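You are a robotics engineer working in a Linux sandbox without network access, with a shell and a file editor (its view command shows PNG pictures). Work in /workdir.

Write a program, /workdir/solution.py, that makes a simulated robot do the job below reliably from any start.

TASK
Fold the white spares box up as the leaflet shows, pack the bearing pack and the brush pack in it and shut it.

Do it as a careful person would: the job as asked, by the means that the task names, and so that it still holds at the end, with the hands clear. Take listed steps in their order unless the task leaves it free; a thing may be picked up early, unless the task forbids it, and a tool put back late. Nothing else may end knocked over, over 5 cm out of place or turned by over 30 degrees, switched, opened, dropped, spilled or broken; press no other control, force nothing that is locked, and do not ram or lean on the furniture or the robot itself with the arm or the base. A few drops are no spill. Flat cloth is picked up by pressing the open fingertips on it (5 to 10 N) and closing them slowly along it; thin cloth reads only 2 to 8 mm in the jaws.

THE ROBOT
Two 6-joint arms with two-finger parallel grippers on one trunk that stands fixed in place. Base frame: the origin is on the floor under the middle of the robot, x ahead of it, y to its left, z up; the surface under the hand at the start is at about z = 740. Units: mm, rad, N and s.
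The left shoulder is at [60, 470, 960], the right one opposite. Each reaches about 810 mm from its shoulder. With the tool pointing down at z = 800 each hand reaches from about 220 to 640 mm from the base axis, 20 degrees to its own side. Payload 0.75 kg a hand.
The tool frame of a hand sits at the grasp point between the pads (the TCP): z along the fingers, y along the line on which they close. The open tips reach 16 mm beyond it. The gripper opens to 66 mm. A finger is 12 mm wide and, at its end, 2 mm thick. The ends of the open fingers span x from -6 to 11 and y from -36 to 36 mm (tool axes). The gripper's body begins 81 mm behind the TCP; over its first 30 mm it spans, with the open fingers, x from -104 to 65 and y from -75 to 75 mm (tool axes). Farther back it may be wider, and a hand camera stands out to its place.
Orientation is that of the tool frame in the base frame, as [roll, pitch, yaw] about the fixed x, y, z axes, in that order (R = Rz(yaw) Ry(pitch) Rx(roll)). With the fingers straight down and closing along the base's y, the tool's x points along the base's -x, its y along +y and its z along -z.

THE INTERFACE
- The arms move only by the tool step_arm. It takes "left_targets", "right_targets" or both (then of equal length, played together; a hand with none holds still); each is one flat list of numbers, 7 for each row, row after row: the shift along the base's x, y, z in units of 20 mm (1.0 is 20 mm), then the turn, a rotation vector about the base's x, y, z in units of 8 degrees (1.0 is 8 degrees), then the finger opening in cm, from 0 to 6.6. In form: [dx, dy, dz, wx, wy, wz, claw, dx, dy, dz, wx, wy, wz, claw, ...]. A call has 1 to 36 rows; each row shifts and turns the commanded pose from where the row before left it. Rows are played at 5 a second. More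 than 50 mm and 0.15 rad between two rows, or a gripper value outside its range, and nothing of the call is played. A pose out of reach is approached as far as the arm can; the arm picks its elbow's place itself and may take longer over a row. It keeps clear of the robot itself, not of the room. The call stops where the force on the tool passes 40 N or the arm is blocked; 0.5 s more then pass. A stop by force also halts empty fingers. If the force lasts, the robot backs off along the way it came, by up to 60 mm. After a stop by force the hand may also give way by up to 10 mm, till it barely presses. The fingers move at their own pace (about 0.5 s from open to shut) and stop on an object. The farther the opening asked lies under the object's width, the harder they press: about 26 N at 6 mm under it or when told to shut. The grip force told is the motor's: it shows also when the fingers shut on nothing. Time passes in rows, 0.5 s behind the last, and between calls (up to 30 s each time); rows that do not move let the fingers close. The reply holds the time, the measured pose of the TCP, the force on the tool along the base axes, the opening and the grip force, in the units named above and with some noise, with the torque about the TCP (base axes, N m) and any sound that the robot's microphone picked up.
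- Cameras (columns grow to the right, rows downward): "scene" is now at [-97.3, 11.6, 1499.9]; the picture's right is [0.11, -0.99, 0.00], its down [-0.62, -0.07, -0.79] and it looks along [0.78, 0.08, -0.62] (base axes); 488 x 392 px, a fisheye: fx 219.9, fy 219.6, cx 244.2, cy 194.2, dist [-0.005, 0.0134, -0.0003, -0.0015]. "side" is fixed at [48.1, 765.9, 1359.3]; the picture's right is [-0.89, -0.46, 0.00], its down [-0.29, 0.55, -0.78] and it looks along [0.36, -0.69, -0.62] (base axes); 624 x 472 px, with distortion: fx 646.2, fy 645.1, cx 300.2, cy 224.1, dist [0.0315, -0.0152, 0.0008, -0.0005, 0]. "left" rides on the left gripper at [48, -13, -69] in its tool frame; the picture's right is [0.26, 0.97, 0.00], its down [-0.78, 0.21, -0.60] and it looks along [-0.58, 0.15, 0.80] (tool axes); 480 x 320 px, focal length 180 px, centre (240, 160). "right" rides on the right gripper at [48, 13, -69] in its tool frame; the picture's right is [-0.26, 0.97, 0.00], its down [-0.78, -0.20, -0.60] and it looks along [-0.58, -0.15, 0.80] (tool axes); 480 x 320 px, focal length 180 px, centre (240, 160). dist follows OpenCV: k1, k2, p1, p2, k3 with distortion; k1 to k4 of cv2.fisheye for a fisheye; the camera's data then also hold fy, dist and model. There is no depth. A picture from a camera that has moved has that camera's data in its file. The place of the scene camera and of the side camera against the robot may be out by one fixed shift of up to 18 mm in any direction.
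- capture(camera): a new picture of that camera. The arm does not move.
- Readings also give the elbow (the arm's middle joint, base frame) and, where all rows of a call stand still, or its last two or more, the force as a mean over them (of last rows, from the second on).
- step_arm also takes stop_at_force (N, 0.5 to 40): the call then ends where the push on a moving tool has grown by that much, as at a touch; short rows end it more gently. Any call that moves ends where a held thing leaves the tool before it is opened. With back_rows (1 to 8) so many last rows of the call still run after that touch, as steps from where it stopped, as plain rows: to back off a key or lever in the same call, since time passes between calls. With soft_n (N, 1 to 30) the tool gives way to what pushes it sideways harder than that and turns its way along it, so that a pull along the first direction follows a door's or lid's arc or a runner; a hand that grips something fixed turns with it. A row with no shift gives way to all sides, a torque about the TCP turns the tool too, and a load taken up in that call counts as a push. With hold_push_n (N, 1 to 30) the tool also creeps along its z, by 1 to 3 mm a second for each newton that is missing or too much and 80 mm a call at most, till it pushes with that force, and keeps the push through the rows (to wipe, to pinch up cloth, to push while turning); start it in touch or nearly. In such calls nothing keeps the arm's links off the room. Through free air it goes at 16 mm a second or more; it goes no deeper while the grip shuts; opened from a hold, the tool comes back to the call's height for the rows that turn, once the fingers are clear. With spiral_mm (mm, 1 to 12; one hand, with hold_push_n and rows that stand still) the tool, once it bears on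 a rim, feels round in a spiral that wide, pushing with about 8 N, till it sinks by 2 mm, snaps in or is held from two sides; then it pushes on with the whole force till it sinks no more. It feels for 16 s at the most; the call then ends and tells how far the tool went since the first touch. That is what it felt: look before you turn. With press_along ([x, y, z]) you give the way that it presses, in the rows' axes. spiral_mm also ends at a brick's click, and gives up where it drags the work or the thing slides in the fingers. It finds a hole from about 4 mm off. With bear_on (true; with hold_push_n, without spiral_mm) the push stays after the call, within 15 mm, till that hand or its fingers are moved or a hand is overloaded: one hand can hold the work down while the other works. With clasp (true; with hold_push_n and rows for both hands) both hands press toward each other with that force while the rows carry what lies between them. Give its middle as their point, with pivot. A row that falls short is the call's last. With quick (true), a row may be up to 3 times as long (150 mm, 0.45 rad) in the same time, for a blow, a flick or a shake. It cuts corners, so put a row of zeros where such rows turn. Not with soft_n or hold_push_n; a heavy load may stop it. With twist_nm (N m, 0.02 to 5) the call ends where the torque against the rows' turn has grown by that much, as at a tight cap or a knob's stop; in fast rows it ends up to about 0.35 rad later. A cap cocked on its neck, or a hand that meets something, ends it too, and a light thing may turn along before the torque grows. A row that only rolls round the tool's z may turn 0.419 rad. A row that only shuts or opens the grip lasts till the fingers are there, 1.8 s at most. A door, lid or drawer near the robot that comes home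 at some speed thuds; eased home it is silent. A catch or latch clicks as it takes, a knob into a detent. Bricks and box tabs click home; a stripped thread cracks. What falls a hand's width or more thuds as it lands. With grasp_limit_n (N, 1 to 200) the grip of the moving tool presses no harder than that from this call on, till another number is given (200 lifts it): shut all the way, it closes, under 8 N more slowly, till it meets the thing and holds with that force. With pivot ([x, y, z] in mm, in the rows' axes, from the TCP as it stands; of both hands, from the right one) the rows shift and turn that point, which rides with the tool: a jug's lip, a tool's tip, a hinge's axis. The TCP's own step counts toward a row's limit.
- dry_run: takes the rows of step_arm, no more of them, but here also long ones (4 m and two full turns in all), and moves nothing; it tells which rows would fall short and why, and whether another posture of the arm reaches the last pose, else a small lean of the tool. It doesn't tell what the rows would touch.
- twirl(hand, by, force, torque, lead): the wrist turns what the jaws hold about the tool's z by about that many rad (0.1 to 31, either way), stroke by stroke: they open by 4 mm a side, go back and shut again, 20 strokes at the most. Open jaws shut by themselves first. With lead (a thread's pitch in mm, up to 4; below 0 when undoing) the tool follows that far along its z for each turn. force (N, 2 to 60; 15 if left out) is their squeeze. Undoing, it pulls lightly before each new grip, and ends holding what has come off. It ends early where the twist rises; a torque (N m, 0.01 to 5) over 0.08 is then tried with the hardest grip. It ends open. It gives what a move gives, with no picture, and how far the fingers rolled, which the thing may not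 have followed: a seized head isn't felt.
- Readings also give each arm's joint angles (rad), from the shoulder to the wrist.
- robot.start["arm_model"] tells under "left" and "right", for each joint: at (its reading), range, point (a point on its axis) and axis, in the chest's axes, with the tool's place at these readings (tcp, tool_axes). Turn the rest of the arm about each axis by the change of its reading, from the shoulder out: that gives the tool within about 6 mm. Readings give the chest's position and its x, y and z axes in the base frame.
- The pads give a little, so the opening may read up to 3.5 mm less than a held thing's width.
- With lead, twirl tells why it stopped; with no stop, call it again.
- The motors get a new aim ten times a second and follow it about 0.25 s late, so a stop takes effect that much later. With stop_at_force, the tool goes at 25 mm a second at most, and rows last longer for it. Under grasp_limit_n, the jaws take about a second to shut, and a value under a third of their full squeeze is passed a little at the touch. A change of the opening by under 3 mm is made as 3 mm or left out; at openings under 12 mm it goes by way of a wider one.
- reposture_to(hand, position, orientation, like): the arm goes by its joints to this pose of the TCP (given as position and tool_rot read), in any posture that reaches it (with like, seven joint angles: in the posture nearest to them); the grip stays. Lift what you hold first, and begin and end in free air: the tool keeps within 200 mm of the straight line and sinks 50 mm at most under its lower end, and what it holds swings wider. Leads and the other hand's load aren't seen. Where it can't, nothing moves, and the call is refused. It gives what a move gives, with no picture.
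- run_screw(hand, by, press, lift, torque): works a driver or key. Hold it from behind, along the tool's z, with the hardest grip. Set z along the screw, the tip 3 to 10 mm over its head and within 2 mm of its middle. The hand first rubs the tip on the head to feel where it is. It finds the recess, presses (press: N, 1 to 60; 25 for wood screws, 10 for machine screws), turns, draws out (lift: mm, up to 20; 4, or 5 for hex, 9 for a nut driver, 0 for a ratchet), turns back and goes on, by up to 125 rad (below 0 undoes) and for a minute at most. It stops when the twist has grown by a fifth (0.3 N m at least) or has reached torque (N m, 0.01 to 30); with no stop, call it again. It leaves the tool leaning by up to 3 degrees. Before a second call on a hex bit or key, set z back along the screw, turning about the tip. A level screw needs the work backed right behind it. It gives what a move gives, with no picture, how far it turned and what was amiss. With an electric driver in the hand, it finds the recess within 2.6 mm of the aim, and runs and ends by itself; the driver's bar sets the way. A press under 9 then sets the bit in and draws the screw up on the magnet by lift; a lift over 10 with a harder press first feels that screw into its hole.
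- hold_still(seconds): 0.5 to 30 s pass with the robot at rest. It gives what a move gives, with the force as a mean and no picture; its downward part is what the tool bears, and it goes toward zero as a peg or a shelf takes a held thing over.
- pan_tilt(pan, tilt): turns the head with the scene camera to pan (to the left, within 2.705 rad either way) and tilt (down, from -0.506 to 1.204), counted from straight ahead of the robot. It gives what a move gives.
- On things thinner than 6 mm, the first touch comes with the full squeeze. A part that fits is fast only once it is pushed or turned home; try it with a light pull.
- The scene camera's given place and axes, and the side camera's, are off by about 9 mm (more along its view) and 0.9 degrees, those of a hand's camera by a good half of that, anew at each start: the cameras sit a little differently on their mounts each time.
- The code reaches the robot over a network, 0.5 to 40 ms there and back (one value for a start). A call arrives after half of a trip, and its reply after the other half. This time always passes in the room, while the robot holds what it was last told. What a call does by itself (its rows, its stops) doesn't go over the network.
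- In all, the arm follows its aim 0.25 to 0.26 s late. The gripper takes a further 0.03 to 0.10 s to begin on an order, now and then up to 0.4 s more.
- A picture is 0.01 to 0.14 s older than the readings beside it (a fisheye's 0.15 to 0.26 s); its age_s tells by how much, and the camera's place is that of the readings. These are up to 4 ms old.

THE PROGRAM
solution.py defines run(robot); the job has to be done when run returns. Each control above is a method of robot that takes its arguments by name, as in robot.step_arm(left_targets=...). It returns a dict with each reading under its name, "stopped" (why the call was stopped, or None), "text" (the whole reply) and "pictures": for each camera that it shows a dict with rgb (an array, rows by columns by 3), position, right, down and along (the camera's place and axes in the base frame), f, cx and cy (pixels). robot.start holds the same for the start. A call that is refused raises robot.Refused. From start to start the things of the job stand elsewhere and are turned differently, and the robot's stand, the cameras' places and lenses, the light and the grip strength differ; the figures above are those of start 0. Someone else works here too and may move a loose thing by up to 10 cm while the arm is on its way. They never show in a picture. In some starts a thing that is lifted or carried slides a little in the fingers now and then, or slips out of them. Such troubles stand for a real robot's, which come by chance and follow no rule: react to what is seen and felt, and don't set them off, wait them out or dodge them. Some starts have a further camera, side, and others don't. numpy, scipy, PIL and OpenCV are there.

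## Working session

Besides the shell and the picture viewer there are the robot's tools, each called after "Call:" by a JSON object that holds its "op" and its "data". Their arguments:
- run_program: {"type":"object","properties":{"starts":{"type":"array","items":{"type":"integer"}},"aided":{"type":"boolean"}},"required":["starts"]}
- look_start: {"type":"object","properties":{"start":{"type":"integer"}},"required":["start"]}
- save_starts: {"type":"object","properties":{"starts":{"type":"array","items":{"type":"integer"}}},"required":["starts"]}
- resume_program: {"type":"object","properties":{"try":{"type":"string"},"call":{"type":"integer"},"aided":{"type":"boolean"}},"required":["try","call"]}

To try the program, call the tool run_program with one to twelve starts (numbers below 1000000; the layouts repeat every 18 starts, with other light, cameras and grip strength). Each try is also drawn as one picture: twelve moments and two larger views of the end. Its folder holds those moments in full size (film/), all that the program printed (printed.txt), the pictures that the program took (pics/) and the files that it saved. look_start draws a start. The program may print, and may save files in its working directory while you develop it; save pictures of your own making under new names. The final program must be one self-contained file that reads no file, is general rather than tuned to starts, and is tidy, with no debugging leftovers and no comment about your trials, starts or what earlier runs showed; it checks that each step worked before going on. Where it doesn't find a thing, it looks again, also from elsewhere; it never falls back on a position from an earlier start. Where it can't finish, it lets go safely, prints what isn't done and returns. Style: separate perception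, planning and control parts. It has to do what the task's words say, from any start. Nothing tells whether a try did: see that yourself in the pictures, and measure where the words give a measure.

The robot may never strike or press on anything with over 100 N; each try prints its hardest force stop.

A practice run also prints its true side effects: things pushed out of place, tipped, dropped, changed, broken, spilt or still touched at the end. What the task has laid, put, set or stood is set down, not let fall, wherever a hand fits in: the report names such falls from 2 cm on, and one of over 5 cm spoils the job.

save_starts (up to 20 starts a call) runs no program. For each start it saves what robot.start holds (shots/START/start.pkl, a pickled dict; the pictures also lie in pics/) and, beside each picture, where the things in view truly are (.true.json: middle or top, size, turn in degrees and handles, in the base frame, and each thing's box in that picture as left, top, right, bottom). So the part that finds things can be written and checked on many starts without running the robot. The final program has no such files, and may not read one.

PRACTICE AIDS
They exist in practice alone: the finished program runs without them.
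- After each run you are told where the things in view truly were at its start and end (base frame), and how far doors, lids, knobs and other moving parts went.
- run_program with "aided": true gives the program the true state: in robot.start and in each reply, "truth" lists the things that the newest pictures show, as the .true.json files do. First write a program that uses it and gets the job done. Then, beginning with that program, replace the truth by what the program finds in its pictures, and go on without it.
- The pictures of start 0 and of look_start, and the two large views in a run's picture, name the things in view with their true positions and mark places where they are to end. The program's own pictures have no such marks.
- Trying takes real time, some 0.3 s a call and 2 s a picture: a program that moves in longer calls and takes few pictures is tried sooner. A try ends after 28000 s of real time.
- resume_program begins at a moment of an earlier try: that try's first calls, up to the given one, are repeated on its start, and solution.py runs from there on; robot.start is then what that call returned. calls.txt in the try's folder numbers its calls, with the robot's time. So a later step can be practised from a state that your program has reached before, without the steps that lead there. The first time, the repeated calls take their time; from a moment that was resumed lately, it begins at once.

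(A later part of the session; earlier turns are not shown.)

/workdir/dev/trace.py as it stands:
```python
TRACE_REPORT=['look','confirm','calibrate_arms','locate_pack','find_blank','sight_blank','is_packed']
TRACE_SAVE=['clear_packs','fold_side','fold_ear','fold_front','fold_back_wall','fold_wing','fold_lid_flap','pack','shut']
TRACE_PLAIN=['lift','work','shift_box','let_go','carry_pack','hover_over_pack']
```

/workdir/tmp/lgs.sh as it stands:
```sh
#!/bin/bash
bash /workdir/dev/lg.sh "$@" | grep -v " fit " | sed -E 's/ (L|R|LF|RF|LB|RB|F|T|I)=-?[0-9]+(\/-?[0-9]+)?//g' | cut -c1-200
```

```bash
cd /workdir && for s in 148 150 152 153 154; do echo == $s; grep -n CHECKPOINT runs/064_start$s/log.txt | tail -6; done; cat dev/lg.sh; cat dev/build.py
```

```text
== 148
399:#327 t604 r594 CHECKPOINT fold_front  call 327
401:#328 t605 r595 CHECKPOINT clear_packs  call 328
473:#394 t724 r723 CHECKPOINT fold_back_wall  call 394
530:#443 t839 r829 CHECKPOINT fold_wing left lid wing call 443
690:#564 t1156 r1241 CHECKPOINT fold_wing right lid wing call 564
692:#565 t1158 r1242 CHECKPOINT clear_packs  call 565
== 150
347:#285 t520 r513 CHECKPOINT fold_ear right back ear 92 call 285
349:#286 t521 r513 CHECKPOINT clear_packs  call 286
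390:#320 t586 r578 CHECKPOINT fold_front  call 320
392:#321 t588 r579 CHECKPOINT clear_packs  call 321
481:#405 t736 r737 CHECKPOINT fold_back_wall  call 405
534:#451 t842 r833 CHECKPOINT fold_wing left lid wing call 451
== 152
374:#305 t606 r623 CHECKPOINT clear_packs  call 305
414:#338 t672 r692 CHECKPOINT fold_front  call 338
416:#339 t674 r693 CHECKPOINT clear_packs  call 339
544:#454 t937 r989 CHECKPOINT fold_back_wall  call 454
598:#500 t1043 r1141 CHECKPOINT fold_wing left lid wing call 500
600:#501 t1044 r1143 CHECKPOINT clear_packs  call 501
== 153
340:#282 t529 r540 CHECKPOINT fold_front  call 282
342:#283 t531 r541 CHECKPOINT clear_packs  call 283
492:#424 t841 r888 CHECKPOINT fold_back_wall  call 424
549:#473 t958 r1012 CHECKPOINT fold_wing left lid wing call 473
636:#541 t1128 r1266 CHECKPOINT fold_wing right lid wing call 541
638:#542 t1129 r1267 CHECKPOINT clear_packs  call 542
== 154
325:#273 t516 r521 CHECKPOINT clear_packs  call 273
366:#308 t587 r594 CHECKPOINT fold_front  call 308
368:#309 t588 r595 CHECKPOINT clear_packs  call 309
451:#386 t723 r748 CHECKPOINT fold_back_wall  call 386
505:#432 t829 r852 CHECKPOINT fold_wing left lid wing call 432
673:#560 t1180 r1288 CHECKPOINT fold_wing right lid wing call 560
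#!/bin/bash
# lg.sh run [from-call] [to-call] [v]
d=$(ls -d /workdir/runs/$1 | head -1)
awk -v a=${2:-0} -v b=${3:-99999} '{n=substr($1,2)+0; if (substr($1,1,1)!="#" || (n>=a && n<=b)) print}' $d/log.txt | sed -E 's/ r[0-9]+ +/ /; s/ +/ /g; s/\[ /[/g; s/\.\]/]/g; s/\. / /g' | if [ -z "$4" ]; then grep -v -e ' free ' -e ' TOUCH ' -e sight_blank -e '-- work' -e locate_pack; else cat; fi | cut -c1-230
#!/usr/bin/env python
# usage: build.py final | dev [stop=..] [resume=run:n] [skip=k] [exp=file]
import sys,glob
src=''.join(open(f).read() for f in sorted(glob.glob('/workdir/src/*.py')))
if sys.argv[1]=='dev':
    o=dict(a.split('=',1) for a in sys.argv[2:])
    res=None
    if 'resume' in o: res=[(x.split(':')[0],int(x.split(':')[1])) for x in o['resume'].split(',')]
    src+=f"\nSTOP={o.get('stop')!r}; RESUME={res!r}; SKIP={int(o.get('skip',0))}\n"+open('/workdir/dev/trace.py').read()+open('/workdir/dev/wrap.py').read()
    if 'exp' in o: src+=open(o['exp']).read()
open('/workdir/solution.py','w').write(src); compile(src,'s','exec')
```

```bash
cd /workdir && cat src/c_control.py
```

```text
# ------------------------------------------------------------------------------------------------
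# Control: soft arms with joint friction, moved along paths of true tool poses
# ------------------------------------------------------------------------------------------------

FRICTION_BAND = np.array([2.5, 20.5, 9.0, 3.0, 5.0, 3.0]) / 1000      # how far a joint trails
JOINT_STIFFNESS = np.array([165.0, 200.0, 350.0, 57.0, 130.0, 10.0]) * 1000     # N mm per rad
ELBOW_LOAD, WRIST_LOAD, HAND_MOMENT = 8.7, 6.4, 490.0      # weight that the motors don't make up for
FRICTION_PUSH = 6.0      # what the joints' friction adds to the reading of a push
MAX_ROWS, ROW_SHIFT, ROW_TURN = 36, 48.0, 0.145


class Arm:
    """One arm: its readings, its calibration and the pose that it is believed to be told."""

    def __init__(self, side, reply):
        self.side = side
        self.calibration = np.zeros(len(CALIBRATION_SPREAD))
        self.read(reply)
        self.grip = min(self.width, 66.0)
        self.restart()

    def read(self, reply):
        side = self.side
        rough = np.array(reply[side + "_joint angles"])[[0, 1, 3, 4, 5, 6]] * JOINT_SIGNS[side]
        rotation = Rotation.from_euler("xyz", reply[side + "_tool_rot"]).as_matrix()
        fine = joint_angles(side, make_pose(rotation, reply[side + "_position"]), rough)
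        self.q = fine if fine is not None and np.abs(fine - rough).max() < 0.03 else rough
        self.width = reply[side + "_width"]
        self.force = np.array(reply[side + "_force"])

    @property
    def pose(self):
        return true_tool_pose(self.side, self.q, self.calibration)

    @property
    def target(self):
        return true_tool_pose(self.side, self.goal, self.calibration)

    @property
    def lag(self):
        return np.linalg.norm(tip_of(self.pose) - tip_of(self.target))

    def joints_for(self, pose, like=None):
        """The readings at which the tool truly has this pose; None where there are none."""
        shifted = make_pose(pose[:3, :3], pose[:3, 3] - self.calibration[12:15])
        q = joint_angles(self.side, shifted, like)
        if q is None:
            return None
        q = q - self.calibration[:6]
        return q if (q > JOINT_LOW).all() and (q < JOINT_HIGH).all() else None

    def command_for(self, q, drive, push):
        """The pose to command so that the joints come to q and the fingertips push as asked."""
        pose, axes, points = arm_chain(self.side, q)
        torque = np.cross(axes, tip_of(pose) - points) @ push
        levers = ELBOW_LOAD * (points[2] - np.vstack([points[:2], [points[2]] * 4])) \
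            + WRIST_LOAD * (points[3] - points) + HAND_MOMENT * pose[:3, 2]
        torque += np.cross(axes, levers) @ Z
        return tool_pose(self.side, q + FRICTION_BAND * drive + torque / JOINT_STIFFNESS)

    def drive_along(self, q, direction):
        """Which way each joint has to overcome its friction to shift the tool along direction."""
        pose, axes, points = arm_chain(self.side, q)
        jacobian = np.vstack([np.cross(axes, pose[:3, 3] - points).T, axes.T])
        return np.clip(np.linalg.lstsq(jacobian, np.r_[5 * unit(direction), 0, 0, 0], rcond=1e-5)[0] / 0.002, -1, 1)

    def rows_to(self, q, grip, push, drive):
        """Advances the goal by one step and gives the row that commands it."""
        self.goal, self.grip, self.push, self.drive, self.slack = q, grip, push, drive, False
        aim = self.command_for(q, self.drive, push)
        step, self.aim = step_between(self.aim, aim), aim
        return np.r_[step[:3] / 20, step[3:] / np.radians(8), min(grip, 66) / 10]

    def settle_aim(self, share):
        """Corrects the believed command by what the readings show in free air."""
        seen = self.command_for(self.q, self.drive, self.push)
        self.aim = nudged(self.aim, share * step_between(self.aim, seen))

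    def trim_push(self):
        """Corrects the believed command by how much harder the hand presses than it is meant to."""
        way = unit(self.push)
        felt = way * (-self.force @ way - FRICTION_PUSH)
        meant, made = (self.command_for(self.goal, self.drive, push) for push in (self.push, felt))
        self.aim = nudged(self.aim, step_between(meant, made))

    def restart(self):
        """Takes up the readings as the goal, as after a call that was cut short."""
        self.goal, self.push = self.q.copy(), np.zeros(3)
        self.slacken()

    def slacken(self):
        """Notes that the robot has dropped the command; the next row takes the goal and the push up again."""
        self.drive, self.slack = np.zeros(6), True
        self.aim = self.command_for(self.q, self.drive, np.zeros(3))


class Waypoint:
    """A true tool pose, with the opening and the push to have there; None keeps what was.

    speed is in mm a row. drag is the way that a pressing hand is to overcome its joints' friction.
    """

    def __init__(self, pose=None, grip=None, push=None, speed=30.0, by_joints=False, rows=1, drag=None, fixed=False):
        self.pose, self.grip, self.push, self.drag, self.fixed = pose, grip, push, drag, fixed
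        self.speed, self.by_joints, self.rows = speed, by_joints, rows

    def changed(self, **values):
        point = copy.copy(self)
        vars(point).update(values)
        return point

    def placed(self, frame):
        """The waypoint in the base frame, if it was given in this frame."""
        if self.fixed:
            return self
        return self.changed(pose=None if self.pose is None else frame @ self.pose,
                            push=None if self.push is None else frame[:3, :3] @ self.push)


class Hands:
    """Plays waypoints on both arms."""

    def __init__(self, robot):
        self.robot = robot
        self.arms = {side: Arm(side, robot.start) for side in SIDES}
        self.clicked = self.lost_hold = False

    def __getitem__(self, side):
        return self.arms[side]

    def move(self, free=True, options=None, **paths):
        """Moves the named hands through their waypoints together; tells if all rows were played."""
        holding = {side: Waypoint(rows=2) for side, arm in self.arms.items() if arm.slack and arm.push.any()}
        steps = {side: self.steps(self.arms[side], path) for side, path in {**holding, **paths}.items()}
        count = max(len(track) for track in steps.values())
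        rows = {side: [] for side in steps}
        for index in range(count):
            new = {side: self.arms[side].rows_to(*track[min(index, len(track) - 1)])
                   for side, track in steps.items()}
            parts = max(int(max(np.linalg.norm(row[:3]) * 20 / ROW_SHIFT,
                                np.linalg.norm(row[3:6]) * np.radians(8) / ROW_TURN)) + 1
                        for row in new.values())
            for side, row in new.items():
                rows[side] += [np.r_[row[:6] / parts, row[6]]] * parts
        done = self.play(rows, options or {})
        for side in paths:
            if not done:
                self.arms[side].restart()
            elif free:
                self.arms[side].settle_aim(0.6)
        return done

    def play(self, rows, options):
        for first in range(0, max(map(len, rows.values())), MAX_ROWS):
            targets = {side + "_targets": np.ravel(track[first:first + MAX_ROWS]).tolist()
                       for side, track in rows.items()}
            try:
                reply = self.robot.step_arm(**targets, **options)
            except self.robot.Refused:
                return False
            self.take_in(reply)
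            if reply["stopped"]:
                for arm in self.arms.values():
                    arm.slacken()
            if reply["stopped"] or "out of reach" in reply["text"]:
                return False
        return True

    def wait(self, seconds):
        self.take_in(self.robot.hold_still(seconds=seconds))

    def take_in(self, reply):
        for arm in self.arms.values():
            arm.read(reply)
        self.clicked |= "click" in reply["text"]
        self.lost_hold = "left the tool" in reply["text"]

    @staticmethod
    def steps(arm, path):
        """One (joints, opening, push) for each row along the waypoints."""
        q, grip, push, drive = arm.goal, arm.grip, arm.push, arm.drive
        steps = []
        for point in path if isinstance(path, list) else [path]:
            start = true_tool_pose(arm.side, q, arm.calibration)
            end = start if point.pose is None else point.pose
            step = step_between(start, end)
            first_grip, grip = grip, grip if point.grip is None else point.grip
            first_push, push = push, push if point.push is None else np.asarray(point.push, float)
            first, last = q, arm.joints_for(end, None if point.by_joints else q)
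            if last is None:
                raise Failure(f"the {arm.side} hand can't reach {end[:3, 3].round()}")
            swing = np.abs(last - first).max() if point.by_joints else np.linalg.norm(step[3:])
            count = int(np.ceil(max(point.rows, np.linalg.norm(step[:3]) / point.speed, swing / 0.12)))
            first_drive = drive
            for share in np.arange(1, count + 1) / count:
                before = q
                if point.by_joints:
                    q = between(first, last, share)
                else:
                    q = arm.joints_for(nudged(start, share * step), q)
                if q is None:
                    raise Failure(f"the {arm.side} hand can't get to {end[:3, 3].round()}")
                if point.drag is None:
                    drive = np.clip(drive + (q - before) / 0.002, -1, 1)
                else:
                    drive = between(first_drive, arm.drive_along(last, point.drag), share)
                steps.append((q, between(first_grip, grip, share), between(first_push, push, share), drive))
        return steps

    def close_in(self, side, tolerance=1.5, tries=3):
        """Repeats a hand's last goal until the readings agree with it."""
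        arm = self.arms[side]
        for _ in range(tries):
            if arm.lag <= tolerance:
                return
            arm.drive = np.clip(arm.drive + (arm.goal - arm.q) / 0.002, -1, 1)
            self.move(**{side: Waypoint()})
```

```bash
cd /workdir && tmp/lgs.sh 064_start150 405 520 v | cut -c1-190 | head -150
```

```text
#405 t736 CHECKPOINT fold_back_wall call 405
#405 t736 -- lift lid flap 52 18
#405 t736 -- work 
#406 t739 free r tip[-70.6 -411.2 244.7] lag[-1.7 2.9 1.1] F[4 1 1] w65.7 | 
#407 t745 free l tip[0.9 310.2 83.1] lag[0.9 -2.2 0 ] F[-3 1 1] w58.9 | 
#408 t745 >> confirm left cpu0.1 (392.6,13.0,740.4,-3.2) err [6.5 0.3 0.4 0.1]
#409 t747 free l tip[-2.7 315.2 22.5] lag[-2.7 2.7 -0.6] F[1 -1 2] w58.9 | 
#410 t747 free l tip[-2.3 315.4 7.2] lag[-2.3 2.9 -2.9] F[-2 0 2] w58.9 | 
#411 t748 TOUCH l tip[-2.8 315.3 3.1] lag[-2.8 2.8 0.1] F[-6 3 19] w59.3 | LW=1 
#412 t749 TOUCH l tip[-2.7 315.3 3 ] lag[-2.7 2.8 -0 ] F[-9 4 27] w59.3 | LW=1 
#413 t751 TOUCH l tip[-0.6 311.8 3.3] lag[-0.6 1.3 0.1] F[-10 5 21] w50.9 | LW=1 
#414 t753 TOUCH l tip[1.7 310.3 5.3] lag[1.7 -0.1 0.2] F[-10 6 17] w50.5 | K=5 LW=1 
#415 t756 TOUCH l tip[4.1 298.6 24.1] lag[4.1 0.1 0.4] F[-9 7 18] w43.7 | K=54 LW=1 
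#417 t763 TOUCH l tip[2.6 314.2 4.7] lag[2.6 -2.3 0.2] F[5 -2 3] w66.1 | K=27 LW=1 
#418 t764 free l tip[10.7 313.2 100.9] lag[10.7 -3.3 6.4] F[-1 -1 -4] w66.1 | 
#419 t770 free l tip[-115.6 237.8 196.1] lag[1.3 -0.7 2.5] F[4 -3 1] w66.1 | 
#420 t770 >> look cpu0.3 (396.7,2.6,740.4,-3.1) err [6 -0.8 0.4 0.7] K=27/27
#420 t770 -- work 
#421 t773 free l tip[-116.7 389.8 241.4] lag[1.5 -1.8 -2.2] F[-4 1 -1] w66.1 | 
#422 t777 free r tip[0.4 13.9 99 ] lag[0.4 -1.1 -1 ] F[-4 -6 1] w0.0 | 
#423 t777 >> confirm right cpu0.1 (396.7,2.6,740.4,-3.1) err [5.9 -0.8 0.4 0.6] K=27/27
#424 t778 free r tip[0.4 16.9 22.8] lag[0.4 1.9 0.8] F[1 1 1] w0.0 | 
#425 t779 free r tip[-1.1 14.6 7.9] lag[-1.1 -0.4 -2.1] F[-1 -1 1] w0.0 | 
#426 t780 TOUCH r tip[-0.9 15 3 ] lag[-0.9 0 -2 ] F[2 -0 12] w0.0 | K=27 LW=1 
#427 t781 TOUCH r tip[-0.8 14.8 3 ] lag[-0.8 -0.2 -2 ] F[1 3 19] w0.0 | K=27 LW=1 
#428 t783 free l tip[-0.4 338.4 94.5] lag[-0.4 1.7 2.7] F[-4 -0 2] w45.6 | 
#429 t783 >> confirm left cpu0.1 (399.2,1.6,740.4,-3.3) err [8.4 -1.8 0.4 0.4] K=27/27
#430 t784 free l tip[2.1 338.5 22 ] lag[2.1 1.7 0.2] F[-3 1 3] w45.6 | 
#431 t786 TOUCH l tip[-1.7 303.4 19.6] lag[-1.7 -1.3 -2.2] F[3 0 -3] w45.6 | K=27 LW=1 
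#432 t787 TOUCH l tip[-1.6 301.9 17.1] lag[-1.6 -2.8 -0.7] F[-2 1 2] w28.1 | K=30 LW=1 
#433 t788 TOUCH l tip[-1.5 300.2 16.8] lag[-1.5 -4.5 -1 ] F[-2 -1 2] w1.9 | D=1 K=45 LW=1 
#434 t791 TOUCH l tip[-3 173.6 202.5] lag[-3 -2.5 -7.1] F[-4 1 -11] w1.9 | B=58 D=8 K=34 LW=1 
#436 t800 TOUCH l tip[-3.1 272.4 113.8] lag[-3.1 -4.7 -0.2] F[0 -3 0] w1.9 | B=27 D=2 K=41 LW=1 
#437 t801 TOUCH l tip[-2.4 281.7 104.8] lag[-2.4 -1.3 -0.5] F[0 0 2] w30.0 | B=24 K=28 LW=1 
#438 t802 free l tip[-1 308 150.3] lag[-1 0 1.7] F[1 -0 -3] w30.0 | 
#439 t806 free l tip[-1.9 337.4 135.7] lag[-1.9 -3.8 -1.9] F[2 -0 2] w0.0 | 
#440 t807 free l tip[0.9 324.9 38.5] lag[0.9 -1.3 0.8] F[-4 -1 2] w0.0 | 
#441 t808 free l tip[-0.6 272.2 38.8] lag[-0.6 1 1.1] F[4 -0 -4] w0.0 | 
#442 t813 TOUCH l tip[3.6 53.8 189.8] lag[3.6 1.3 -1.5] F[-5 4 0] w0.0 | B=90 D=14 K=28 LW=1 
#444 t824 TOUCH l tip[0.7 244.1 103.7] lag[0.7 -1.5 0.4] F[-3 0 2] w0.0 | B=40 K=28 LW=1 
#445 t826 free l tip[4.3 314.7 215.1] lag[4.3 -0.9 1.8] F[1 -0 -3] w0.0 | 
#446 t831 free l tip[-124.1 392.5 243.1] lag[-2.1 0.5 -0.5] F[4 -0 2] w0.0 | 
#447 t832 free r tip[-2.6 8.4 89.5] lag[-2.6 -6.6 -5.5] F[-1 -1 -2] w0.0 | 
#448 t836 free r tip[-78.3 -406 238.3] lag[-2.3 0.7 -5.3] F[3 1 0] w0.0 | 
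#449 t840 free l tip[-105.8 183.9 224.2] lag[-1.3 1.1 -7 ] F[0 1 3] w65.7 | 
#450 t840 >> look cpu1.9 (391.9,1.7,740.4,-3.8) err [2.3 -0.9 0.4 -0.7] B=40/39 D=-1/-0 K=29/28
#451 t842 CHECKPOINT fold_wing left lid wing call 451
#451 t842 -- work 
#452 t846 free l tip[-117.2 390.3 247.8] lag[0.9 -1 4.2] F[0 0 -3] w65.7 | 
#453 t850 free r tip[0.1 -1.5 98.5] lag[0.1 -1.5 -1.5] F[-4 -6 1] w66.1 | 
#454 t850 >> confirm right cpu0.1 (396.3,3.2,740.4,-3.7) err [6.7 0.6 0.4 -0.6] B=40/39 D=-1/-0 K=29/28
#455 t851 free r tip[1.7 -0.8 23.8] lag[1.7 -0.8 1.8] F[-4 -5 2] w66.1 | 
#456 t852 free r tip[3.1 2.4 13.5] lag[3.1 2.4 3.5] F[0 1 2] w66.1 | 
#457 t852 TOUCH r tip[2.3 -0.6 3.2] lag[2.3 -0.6 -1.8] F[1 -0 10] w65.7 | B=39 K=28 LW=1 
#458 t853 TOUCH r tip[2.6 -0.8 3.2] lag[2.6 -0.8 -1.8] F[-1 -3 26] w65.7 | B=39 K=28 LW=1 
#459 t857 free l tip[-145.2 271.2 152.3] lag[-2.2 0.3 -4.2] F[0 0 3] w41.4 | 
#460 t857 >> confirm left cpu0.1 (394.2,2.2,740.4,-3.8) err [4.6 -0.6 0.4 -0.5] B=40/39 D=-1/-0 K=29/28
#461 t858 free l tip[-108.5 213.9 110.2] lag[4.5 0.6 0.5] F[-3 1 2] w41.4 | 
#462 t859 TOUCH l tip[-108.6 212.9 110.2] lag[4.4 -0.5 0.4] F[0 3 0] w1.9 | B=40 K=28 LW=-1 
#463 t863 TOUCH l tip[-72 192.2 137.6] lag[-4.9 0.7 1 ] F[-10 5 3] w1.9 | B=43 D=-2 K=28 LW=105 
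#465 t874 TOUCH l tip[-91.2 192 137.6] lag[0.4 -0.6 2.3] F[8 -6 -4] w1.9 | B=44 D=-3 K=28 LW=64 
#466 t875 TOUCH l tip[-93.3 191.4 139.5] lag[-1.7 -1.2 4.2] F[2 -0 -3] w23.6 | B=40 D=-2 K=28 LW=61 
#467 t876 free l tip[-104.8 228 204.6] lag[-1.8 -2.3 5.5] F[0 -1 -4] w23.6 | 
#468 t880 free l tip[-120.6 392.2 243.4] lag[0 1.6 -0.1] F[1 -0 -3] w23.6 | 
#469 t881 free r tip[-5.3 -5 84.7] lag[-5.3 -5 -10.3] F[-0 -2 -2] w66.1 | 
#470 t885 free r tip[-69.5 -405.9 239.8] lag[-2.5 1.7 -3.7] F[3 2 1] w66.1 | 
#471 t888 free l tip[-116.9 182.2 221.1] lag[-0.4 0.7 -6.3] F[1 -0 2] w65.7 | 
#472 t888 >> look cpu3.6 (390.9,2.4,740.4,-4.0) err [3.3 -0.3 0.4 -0.2] B=41/40 D=-3/-2 K=29/28 LW=61/61
#472 t888 -- work 
#473 t895 free l tip[-117.2 388.6 250 ] lag[1.4 -1.6 6.4] F[0 -1 -2] w65.7 | 
#474 t899 free r tip[0.8 -5.7 100.2] lag[0.8 -5.7 0.2] F[-3 -5 0] w66.1 | 
#475 t899 >> confirm right cpu0.1 (394.4,3.3,740.4,-4.1) err [6.8 0.7 0.4 -0.2] B=41/40 D=-3/-2 K=29/28 LW=61/61
#476 t900 free r tip[0.1 -2.3 20.5] lag[0.1 -2.3 -1.5] F[-1 -3 2] w66.1 | 
#477 t901 free r tip[1.1 -1.1 7.4] lag[1.1 -1.1 -2.6] F[-3 -6 2] w66.1 | 
#478 t902 TOUCH r tip[2.1 0.1 2.9] lag[2.1 0.1 -2.1] F[-4 -9 15] w66.1 | B=40 D=-2 K=28 LW=61 
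#479 t903 TOUCH r tip[2.3 -0 3 ] lag[2.3 -0 -2 ] F[-1 -3 21] w66.1 | B=40 D=-2 K=28 LW=61 
#480 t905 free l tip[-126.4 268.7 159 ] lag[-1.4 0.6 -2.5] F[-0 -0 2] w49.4 | 
#481 t905 >> confirm left cpu0.1 (393.4,0.5,740.4,-3.6) err [5.4 -2.9 0.4 0.1] B=41/40 D=-3/-2 K=29/28 LW=61/61
#482 t907 free l tip[-123.9 210.2 115.7] lag[1.1 1.7 -0.1] F[-3 1 2] w49.4 | 
#483 t910 TOUCH l tip[-48.1 206.6 115.6] lag[-1.1 -2.2 0.2] F[-4 0 1] w26.2 | B=40 D=-1 K=28 LW=61 
#484 t912 TOUCH l tip[-34.8 209.7 112.2] lag[2.2 -1.7 0.1] F[-5 -0 1] w17.1 | B=40 D=-2 K=24 LW=61 
#486 t924 TOUCH l tip[-124.4 208.1 117.2] lag[0.6 -0.4 1.4] F[4 -0 -3] w48.3 | B=40 D=-2 K=24 LW=51 
#487 t926 free l tip[-124.8 266.5 163.1] lag[0.2 -1.5 1.7] F[0 -0 -3] w48.3 | 
#488 t928 free l tip[-117.1 392 243.4] lag[1.3 -0.8 -0.1] F[1 1 -4] w48.3 | 
#489 t930 free r tip[-1.6 -0.9 91.5] lag[-1.6 -0.9 -3.5] F[-1 -1 -3] w66.1 | 
#490 t934 free r tip[-67.2 -404.5 242.6] lag[0.7 1 -1 ] F[3 1 2] w66.1 | 
#491 t937 free l tip[-114.8 184.8 221.8] lag[-0.9 2.5 -5.3] F[0 -1 2] w66.1 | 
#492 t937 >> look cpu3.9 (389.9,3.0,740.4,-4.6) err [2 -0.5 0.4 -0.8] B=41/40 D=-3/-2 K=27/24 LW=51/51
#493 t942 free l tip[-118.7 180.3 230.4] lag[-0.7 -0.8 3.5] F[2 -4 0] w66.1 | 
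#495 t947 free l tip[-120.1 390.4 245.8] lag[0.3 1.4 2.2] F[1 -0 -3] w66.1 | 
#496 t950 free r tip[-86.3 -45.1 225.7] lag[-0.5 -3.5 -5.4] F[-2 -4 -1] w66.1 | 
#497 t950 >> look cpu5.8 (391.3,3.8,740.4,-3.7) err [3.5 0.4 0.4 0.2] B=41/40 D=-3/-2 K=25/24 LW=51/51
#497 t950 -- work 
#498 t960 free r tip[-2 3 101] lag[-2 3 1] F[-5 -6 0] w66.1 | 
#499 t960 >> confirm right cpu0.1 (395.4,1.9,740.4,-4.2) err [7.6 -1.5 0.4 -0.3] B=41/40 D=-3/-2 K=25/24 LW=51/51
#500 t961 free r tip[0.7 -0.1 24.1] lag[0.7 -0.1 2.1] F[2 2 2] w66.1 | 
#501 t962 free r tip[-0.1 -1.8 8.2] lag[-0.1 -1.8 -1.8] F[-1 -1 4] w66.1 | 
#502 t963 TOUCH r tip[1.7 -1.1 3.3] lag[1.7 -1.1 -1.7] F[1 -2 12] w65.7 | B=40 D=-2 K=24 LW=51 
#503 t964 TOUCH r tip[2 -1.2 3.2] lag[2 -1.2 -1.8] F[-2 -5 25] w65.7 | B=40 D=-2 K=24 LW=51 
#504 t967 free l tip[-125.7 264.7 159.3] lag[-0.7 -1.8 -4 ] F[-0 0 1] w49.4 | 
#505 t967 >> confirm left cpu0.1 (393.9,1.8,740.4,-3.7) err [5.9 -1.8 0.4 0.3] B=41/40 D=-3/-2 K=25/24 LW=51/51
#506 t968 free l tip[-127.1 206.3 117.3] lag[-2.1 -1.1 0.2] F[-3 2 1] w49.4 | 
#507 t972 TOUCH l tip[-45.9 206.9 117.6] lag[1.1 -0.8 0.9] F[-4 1 1] w25.8 | B=40 D=-1 K=24 LW=51 
#508 t973 TOUCH l tip[-33.9 209.4 114.4] lag[3.1 -0.9 1 ] F[-4 -0 2] w17.1 | B=40 D=-1 K=24 LW=51 
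#510 t986 TOUCH l tip[-122.7 208.5 119.7] lag[2.3 1.2 2.6] F[4 -0 -3] w48.6 | B=40 D=-1 K=24 LW=50 
#511 t987 free l tip[-123.1 265.5 166.2] lag[1.9 -0.9 2.9] F[-0 0 -4] w48.6 | 
#512 t990 free l tip[-117.8 390.9 244.6] lag[1.8 -0.4 1.1] F[1 1 -3] w48.6 | 
#513 t991 free r tip[-1.2 1 92.4] lag[-1.2 1 -2.6] F[-0 -1 -3] w66.1 | 
#514 t995 free r tip[-67.5 -408 242.6] lag[0.2 -1 -1 ] F[4 1 1] w66.1 | 
#515 t999 free l tip[-113.5 183.1 222.1] lag[0.8 1.5 -5.4] F[-0 1 2] w63.8 | 
#516 t999 >> look cpu3.9 (390.5,3.8,740.4,-4.4) err [2.5 -0.2 0.4 -0.2] B=42/40 D=-3/-1 K=25/24 LW=50/50
#517 t1003 free l tip[-115.5 182.5 229.6] lag[2.3 1.6 2.2] F[4 -3 -1] w63.8 | 
#519 t1009 free l tip[-120.5 384.7 248 ] lag[-0.5 -3.2 4.4] F[1 -1 -3] w63.8 | 
#520 t1012 free r tip[-86.1 -43.5 230.4] lag[-0.1 -1.7 -1.1] F[-2 -5 -0] w66.1 | 
```

```bash
cd /workdir && for a in "148 443 700" "152 500 600" "153 473 640" "154 432 640"; do set -- $a; echo == $1; tmp/lgs.sh 064_start$1 $2 $3 v | grep -E "TOUCH l|>> look|CHECK|FAIL|Fail|stop" | grep -v "w1.9\|w23\.\|w24\.\|w2.0\|w1.8" | sed -E 's/lag\[[^]]*\]//; s/cpu[0-9.]+//' | cut -c1-150 | head -34; done
```

```text
== 148
#443 t839 CHECKPOINT fold_wing left lid wing call 443
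#463 t885 >> look  (388.6,-0.6,739.3,-2.6) err [-1.7 -4.2 -0.7 -0.8] B=40/40 D=-2/-2 K=30/29 LW=61/61
#474 t905 TOUCH l tip[-53.9 207.1 115.9]  F[-14 6 5] w44.7 | B=40 D=2 LW=95 K=29 
#475 t907 TOUCH l tip[-42 209.3 112.3]  F[-11 6 5] w44.4 | B=40 D=6 LW=97 K=29 
#477 t920 TOUCH l tip[-124.6 205.7 119 ]  F[4 -1 -3] w49.0 | B=39 D=-3 LW=61 K=29 
#486 t942 >> look  (393.6,0.7,739.3,-6.4) err [-0.4 -2.1 -0.7 -0.6] B=40/39 D=-3/-3 K=29/29 LW=61/61
#492 t964 >> look  (393.3,-2.8,739.3,-6.3) err [-0.7 -5.6 -0.7 -0.5] B=39/39 D=-3/-3 K=29/29 LW=61/61
#502 t986 TOUCH l tip[-53.1 211.8 112.4]  F[-14 8 7] w44.4 | B=39 D=4 LW=96 K=29 
#503 t987 TOUCH l tip[-41.6 213.7 109.6]  F[-11 5 5] w44.4 | B=39 D=6 LW=97 K=29 
#505 t1000 TOUCH l tip[-124.1 209.6 117 ]  F[4 0 -4] w49.0 | B=39 D=-3 LW=61 K=29 
#511 t1012 >> look  (397.9,-5.5,739.3,-11.1) err [-2 -6.5 -0.7 -0.4] B=37/39 D=-2/-3 K=30/29 LW=44/61
#516 t1023 >> look  (400.0,-3.2,739.3,-11.1) err [-0 -4.2 -0.7 -0.4] B=39/39 D=-2/-3 K=28/29 LW=61/61
#526 t1046 TOUCH l tip[-49.6 214.6 113.3]  F[-13 6 6] w44.4 | B=39 D=3 LW=95 K=29 
#527 t1048 TOUCH l tip[-38.8 217 110.5]  F[-11 7 5] w44.4 | B=39 D=6 LW=96 K=29 
#529 t1060 TOUCH l tip[-124.2 211.2 115.4]  F[4 -1 -3] w49.6 | B=41 LW=61 K=29 
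#538 t1082 >> look  (409.7,-6.1,739.3,-19.5) err [-1.3 -4.1 -0.7 -0.2] B=41/40 D=-1/-0 K=29/29 LW=61/61
#544 t1107 >> look  (409.9,-5.7,739.3,-19.6) err [-1.1 -3.6 -0.7 -0.3] B=41/40 D=-1/-0 K=29/29 LW=61/61
#555 t1127 TOUCH l tip[-37.8 208.3 116.5]  F[-5 -0 0] w16.5 | B=40 D=-2 LW=160 K=24 
#557 t1140 TOUCH l tip[-123.5 204.7 120.6]  F[5 0 -2] w48.1 | B=40 D=-2 LW=95 K=24 
#563 t1154 >> look  (412.6,-5.1,739.3,-20.9) err [-1.5 -4.7 -0.7 -0.2] B=39/40 D=-1/-1 K=27/24 LW=97/95
#564 t1156 CHECKPOINT fold_wing right lid wing call 564
#565 t1158 CHECKPOINT clear_packs call 565
#571 t1165 TOUCH l tip[-115.2 -6.7 30.1]  F[0 1 -0] w34.2 | B=39 D=-1 LW=95 K=24 
#574 t1170 >> look  (386.0,31.9,739.3,-1.3) err [1.6 -2.9 -0.7 -1 ] B=41/39 K=25/24 LW=98/95
#583 t1187 FAIL in confirm left : the box isn't where it was
#583 t1187 FAIL in work : the box isn't where it was
#584 t1188 TOUCH l tip[142.6 274.2 154.2]  F[-8 1 1] w39.1 r tip[-0.8 -0.1 3 ] lag[-0.8 -0.1 -2 ] F[-3 -4 0] w66.1 | B=39 D=-1 LW=95 K=24 
#585 t1190 TOUCH l tip[142.6 274.2 154.1]  F[2 0 -0] w66.1 | B=39 D=-1 LW=95 K=24 
#596 t1219 >> look  (385.1,31.6,739.3,-0.7) err [0.9 -3.3 -0.7 0.1] B=39/39 D=-1/-1 K=25/24 LW=95/95
#604 t1251 >> look  (384.8,30.9,739.3,-0.8) err [0.5 -4 -0.7 -0.1] B=39/39 D=-2/-1 K=24/24 LW=95/95 RW=-1/0
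#629 t1318 >> look  (384.6,31.4,739.3,-1.1) err [0.3 -3.7 -0.7 -0.3] B=40/40 D=-2/-1 K=24/24 LW=95/95 RW=62/62
#640 t1341 TOUCH l tip[45.9 206.6 118.3]  F[5 0 -2] w26.4 | B=40 D=-1 RW=62 LW=95 K=24 
#641 t1342 TOUCH l tip[36 209.1 115.6]  F[5 -0 -3] w17.7 | B=40 D=-1 RW=62 LW=95 K=23 
#643 t1355 TOUCH l tip[123.9 206.5 117.9]  F[-6 0 2] w48.7 | B=41 D=-1 RW=51 LW=95 K=23 
== 152
#500 t1043 CHECKPOINT fold_wing left lid wing call 500
#501 t1044 CHECKPOINT clear_packs call 501
#507 t1052 TOUCH l tip[-84.1 44.6 27.6]  F[1 -0 -1] w33.9 | B=39 D=4 K=30 
#511 t1059 >> look  (386.3,47.1,739.5,0.1) err [-0 2.5 -0.5 0.4] B=37/39 D=9/4 K=28/30
#521 t1072 TOUCH l tip[-114.5 207.3 113.1]  F[-5 4 5] w2.2 | B=35 D=9 K=30 
#534 t1110 >> look  (387.9,46.5,739.5,-0.5) err [0.1 0.7 -0.5 0.2] B=37/38 D=4/4 K=30/30 LW=60/61
#544 t1130 TOUCH l tip[-45.9 203.3 122.2]  F[-4 0 1] w26.0 | B=38 LW=61 D=4 K=30 
#545 t1131 TOUCH l tip[-36.3 206.8 118.3]  F[-4 0 2] w17.6 | B=38 LW=61 D=3 K=26 
#547 t1144 TOUCH l tip[-123.5 203 123.7]  F[4 -1 -3] w47.3 | B=39 LW=51 D=3 K=26 
#553 t1155 >> look  (384.5,44.9,739.5,-1.3) err [-4.8 -1.9 -0.5 -0.7] B=39/39 D=3/3 K=26/26 LW=40/51
#558 t1167 >> look  (388.7,49.4,739.5,-0.3) err [-0.5 2.6 -0.5 0.4] B=39/39 D=3/3 K=26/26 LW=51/51
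#568 t1187 TOUCH l tip[-45.2 200.7 122.9]  F[-4 -0 0] w26.2 | B=39 LW=51 D=3 K=26 
#569 t1188 TOUCH l tip[-34.6 203.2 120.1]  F[-4 -0 2] w17.2 | B=39 LW=51 D=3 K=24 
#571 t1201 TOUCH l tip[-124.6 201.9 125.4]  F[5 -0 -4] w48.6 | B=40 LW=50 D=3 K=25 
#580 t1222 >> look  (390.1,44.4,739.5,-0.7) err [0.7 -1.4 -0.5 0.2] B=40/40 D=4/3 K=26/25 LW=49/50
#586 t1243 >> look  (389.3,47.2,739.5,-0.8) err [-0.1 1.4 -0.5 0.1] B=40/40 D=3/3 K=26/25 LW=49/50
#596 t1263 TOUCH l tip[-46.6 198.9 125.1]  F[-5 0 1] w25.7 | B=40 LW=50 D=4 K=25 
#597 t1264 TOUCH l tip[-35.9 202.5 121.8]  F[-5 1 1] w17.8 | B=40 LW=50 D=4 K=24 
#599 t1277 TOUCH l tip[-124.5 199.2 127.4]  F[5 -1 -4] w48.2 | B=41 LW=50 D=4 K=24 
== 153
#473 t958 CHECKPOINT fold_wing left lid wing call 473
#483 t974 TOUCH l tip[-114.1 210.4 105.9]  F[0 4 3] w1.7 | B=39 K=31 
#484 t978 TOUCH l tip[-68 188.9 134.7]  F[-5 4 0] w1.7 | B=39 LW=105 D=1 K=31 
#496 t1014 >> look  (399.7,8.3,740.6,0.8) err [-4.2 -3.3 0.6 -0.7] B=41/40 D=-2/-2 K=31/31 LW=61/61
#506 t1035 TOUCH l tip[-51.4 209.1 116.3]  F[-13 8 6] w27.5 | B=40 LW=105 D=1 K=30 
#507 t1036 TOUCH l tip[-40.4 212.7 112.8]  F[-11 7 7] w18.4 | B=40 LW=112 D=-1 K=30 
#509 t1049 TOUCH l tip[-124.8 208.6 120.5]  F[4 -1 -3] w48.6 | B=41 LW=66 D=-2 K=30 
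#515 t1062 >> look  (406.8,5.0,740.6,-7.0) err [-5.3 -3.7 0.6 -0.9] B=38/39 K=31/30 LW=66/66
#520 t1075 >> look  (407.8,3.7,740.6,-6.6) err [-4.4 -4.9 0.6 -0.6] B=39/39 K=30/30 LW=65/66
#530 t1097 TOUCH l tip[-49.3 206.5 117.6]  F[-9 0 2] w25.8 | B=39 LW=140 K=30 
#531 t1098 !! stopped in row 3 (left hand): the held thing left the tool; the commanded pose is now the measured one
#531 t1098 TOUCH l tip[-40 209.4 113.5]  F[-1 0 1] w16.3 | B=39 LW=157 D=-2 K=24 STOPPED
#532 t1100 TOUCH l tip[-38.2 211.2 109.6]  F[-8 0 2] w16.0 | B=39 LW=158 D=-2 K=24 
#534 t1112 TOUCH l tip[-126 207.4 115.3]  F[4 0 -3] w49.6 | B=38 LW=94 D=-2 K=24 
#540 t1125 >> look  (410.1,5.3,740.6,-8.6) err [-4.3 -4 0.6 -0.5] B=36/38 K=29/24 LW=98/94
#541 t1128 CHECKPOINT fold_wing right lid wing call 541
#542 t1129 CHECKPOINT clear_packs call 542
#546 t1134 TOUCH l tip[-81.6 -1.8 30.5]  F[-5 5 0] w1.7 | B=38 LW=94 D=-1 K=24 
#547 t1135 TOUCH l tip[-109.5 8.4 30.3]  F[4 -4 -3] w1.7 | B=38 LW=94 D=-1 K=24 
#548 t1136 TOUCH l tip[-110.7 8.5 29.2]  F[1 -0 -1] w33.7 | B=38 LW=94 D=-1 K=24 
#551 t1142 >> look  (384.8,30.1,740.6,-0.8) err [-4 -5.9 0.6 -0.8] B=38/38 D=1/-1 K=27/24 LW=98/94
#560 t1158 FAIL in confirm left : the box isn't where it was
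#560 t1158 FAIL in work : the box isn't where it was
#561 t1159 TOUCH l tip[144.5 281.8 144.9]  F[-9 0 1] w39.8 r tip[1.2 0.9 2.2] lag[1.2 0.9 -2.8] F[-1 -1 7] w66.0 | B=38 LW=94 D=-1 K=24 
#562 t1160 TOUCH l tip[144.5 281.6 144.8]  F[-3 1 1] w66.0 | B=38 LW=94 D=-1 K=24 
#569 t1174 >> look  (384.1,32.0,740.6,-0.9) err [-4.7 -2.2 0.6 -0.8] B=37/37 D=-1/-1 K=25/24 LW=95/94
#575 t1192 >> look  (385.5,30.4,740.6,-0.7) err [-3.2 -3.8 0.6 -0.7] B=37/37 D=-1/-1 K=25/24 LW=95/94
#586 t1214 TOUCH l tip[112.4 218 102.5]  F[8 -0 -0] w1.7 | B=38 LW=94 D=-1 K=24 RW=1 
#589 t1228 TOUCH l tip[91.4 199.7 128.2]  F[-7 1 1] w1.7 | B=37 LW=94 D=-2 K=24 RW=66 
#600 t1260 >> look  (385.3,30.2,740.6,-1.1) err [-3.3 -3.6 0.6 -1 ] B=37/37 D=-1/-1 K=24/24 LW=95/94 RW=61/61
#611 t1284 TOUCH l tip[48.2 211.8 111.5]  F[5 -1 -2] w25.8 | B=37 LW=94 D=-1 K=24 RW=61 
#612 t1285 TOUCH l tip[38.4 214.8 108.4]  F[5 -0 -3] w17.0 | B=37 LW=94 D=-1 K=24 RW=61 
#614 t1298 TOUCH l tip[124.5 212.1 111.8]  F[-6 0 2] w49.6 | B=38 LW=94 D=-1 K=24 RW=50 
#620 t1311 >> look  (383.5,32.4,740.6,-1.3) err [-5.2 -1 0.6 -1 ] B=43/38 K=25/24 LW=94/94 RW=0/50
== 154
#432 t829 CHECKPOINT fold_wing left lid wing call 432
#456 t886 >> look  (387.5,15.2,740.0,-2.8) err [-0.7 4.4 -0 0 ] B=39/38 D=-2/-1 K=33/32 LW=61/61
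#466 t908 TOUCH l tip[-47.3 207.7 116.1]  F[-5 -0 2] w26.4 | B=38 LW=61 D=-1 K=32 
#467 t910 TOUCH l tip[-36.4 211.9 111.8]  F[-5 1 2] w18.2 | B=38 LW=61 D=-2 K=25 
#469 t922 TOUCH l tip[-124.9 207 118.4]  F[4 -1 -2] w48.1 | B=40 LW=58 D=-2 K=25 
#478 t945 >> look  (389.3,13.8,740.0,-2.7) err [-0.1 1.6 -0 0.3] B=40/39 D=-3/-2 K=26/25 LW=57/58
#484 t970 >> look  (388.9,15.1,740.0,-2.6) err [-0.5 2.9 -0 0.3] B=40/39 D=-2/-2 K=26/25 LW=57/58
#494 t991 TOUCH l tip[-49.3 208 115.6]  F[-4 1 2] w26.0 | B=39 LW=58 D=-1 K=25 
#495 t993 TOUCH l tip[-38 211.4 113 ]  F[-4 -0 2] w17.7 | B=39 LW=58 D=-1 K=25 
#497 t1006 TOUCH l tip[-125.5 207.7 117.8]  F[5 -0 -4] w49.6 | B=40 LW=54 D=-1 K=25 
#506 t1027 >> look  (388.8,14.8,740.0,-2.9) err [-0.8 1.4 -0 0.2] B=40/39 D=-2/-1 K=25/25 LW=54/54
#512 t1049 >> look  (388.7,13.4,740.0,-2.9) err [-0.9 0 -0 0.3] B=40/39 D=-1/-1 K=25/25 LW=54/54
#522 t1070 TOUCH l tip[-48.6 206.5 116.9]  F[-5 0 1] w25.6 | B=39 LW=54 D=-1 K=25 
#523 t1072 TOUCH l tip[-37.7 208.6 113.8]  F[-4 -1 2] w17.7 | B=39 LW=54 D=-1 K=25 
#525 t1084 TOUCH l tip[-124.8 206.4 120.2]  F[5 -1 -2] w49.8 | B=40 LW=54 D=-1 K=25 
#534 t1105 >> look  (387.1,13.1,740.0,-3.4) err [-0.3 1.5 -0 -0.2] B=40/39 D=-2/-1 K=25/25 LW=54/54
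#540 t1127 >> look  (386.1,12.8,740.0,-3.1) err [-1.3 1.2 -0 0.1] B=40/39 D=-1/-1 K=25/25 LW=54/54
#550 t1148 TOUCH l tip[-48.2 207.1 118.4]  F[-5 -0 0] w25.6 | B=39 LW=54 D=-1 K=25 
#551 t1150 TOUCH l tip[-38.1 208.8 115.8]  F[-4 -0 1] w17.9 | B=39 LW=54 D=-1 K=25 
#553 t1162 TOUCH l tip[-123.5 207.5 120.3]  F[5 1 -3] w49.8 | B=40 LW=52 D=-1 K=25 
#559 t1175 >> look  (387.4,16.4,740.0,-3.4) err [-1.6 3.3 -0 0.1] B=40/40 K=25/25 LW=109/52
#560 t1180 CHECKPOINT fold_wing right lid wing call 560
#585 t1243 >> look  (385.8,17.3,740.0,-2.3) err [-3.5 2.2 -0 0.6] B=41/41 K=26/25 LW=109/52 RW=61/61
#596 t1268 TOUCH l tip[57.8 208.6 129.5]  F[15 3 2] w25.6 | B=39 LW=52 D=-1 K=25 RW=55 
#597 t1269 TOUCH l tip[49.2 212.8 127.6]  F[12 4 1] w16.0 | B=39 LW=52 D=-2 K=23 RW=40 
#599 t1282 TOUCH l tip[124.5 202.2 122.7]  F[-6 0 0] w49.8 | B=41 LW=52 K=23 RW=49 
#605 t1295 >> look  (381.7,27.3,740.0,4.6) err [-2.7 2.4 -0 -0.2] B=40/40 D=-1/-0 K=26/33 LW=109/52 RW=51/49
#611 t1315 >> look  (384.4,26.7,740.0,5.5) err [0.1 1.9 -0 0.7] B=40/40 K=31/33 LW=109/52 RW=46/49
#622 t1338 TOUCH l tip[47.2 206.6 119.5]  F[5 0 -3] w26.2 | B=39 LW=52 K=32 RW=49 
#623 t1340 TOUCH l tip[35.9 209.8 116.8]  F[3 -1 -3] w18.4 | B=39 LW=52 D=-2 K=25 RW=49 
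#625 t1353 TOUCH l tip[125.8 205.1 119.7]  F[-6 1 1] w48.5 | B=41 LW=52 D=-2 K=25 RW=49 
#635 t1386 >> look  (384.9,25.7,740.0,4.8) err [-0.2 -0.6 -0 0.1] B=40/41 D=-1/-1 K=26/25 LW=109/52 RW=46/49
```

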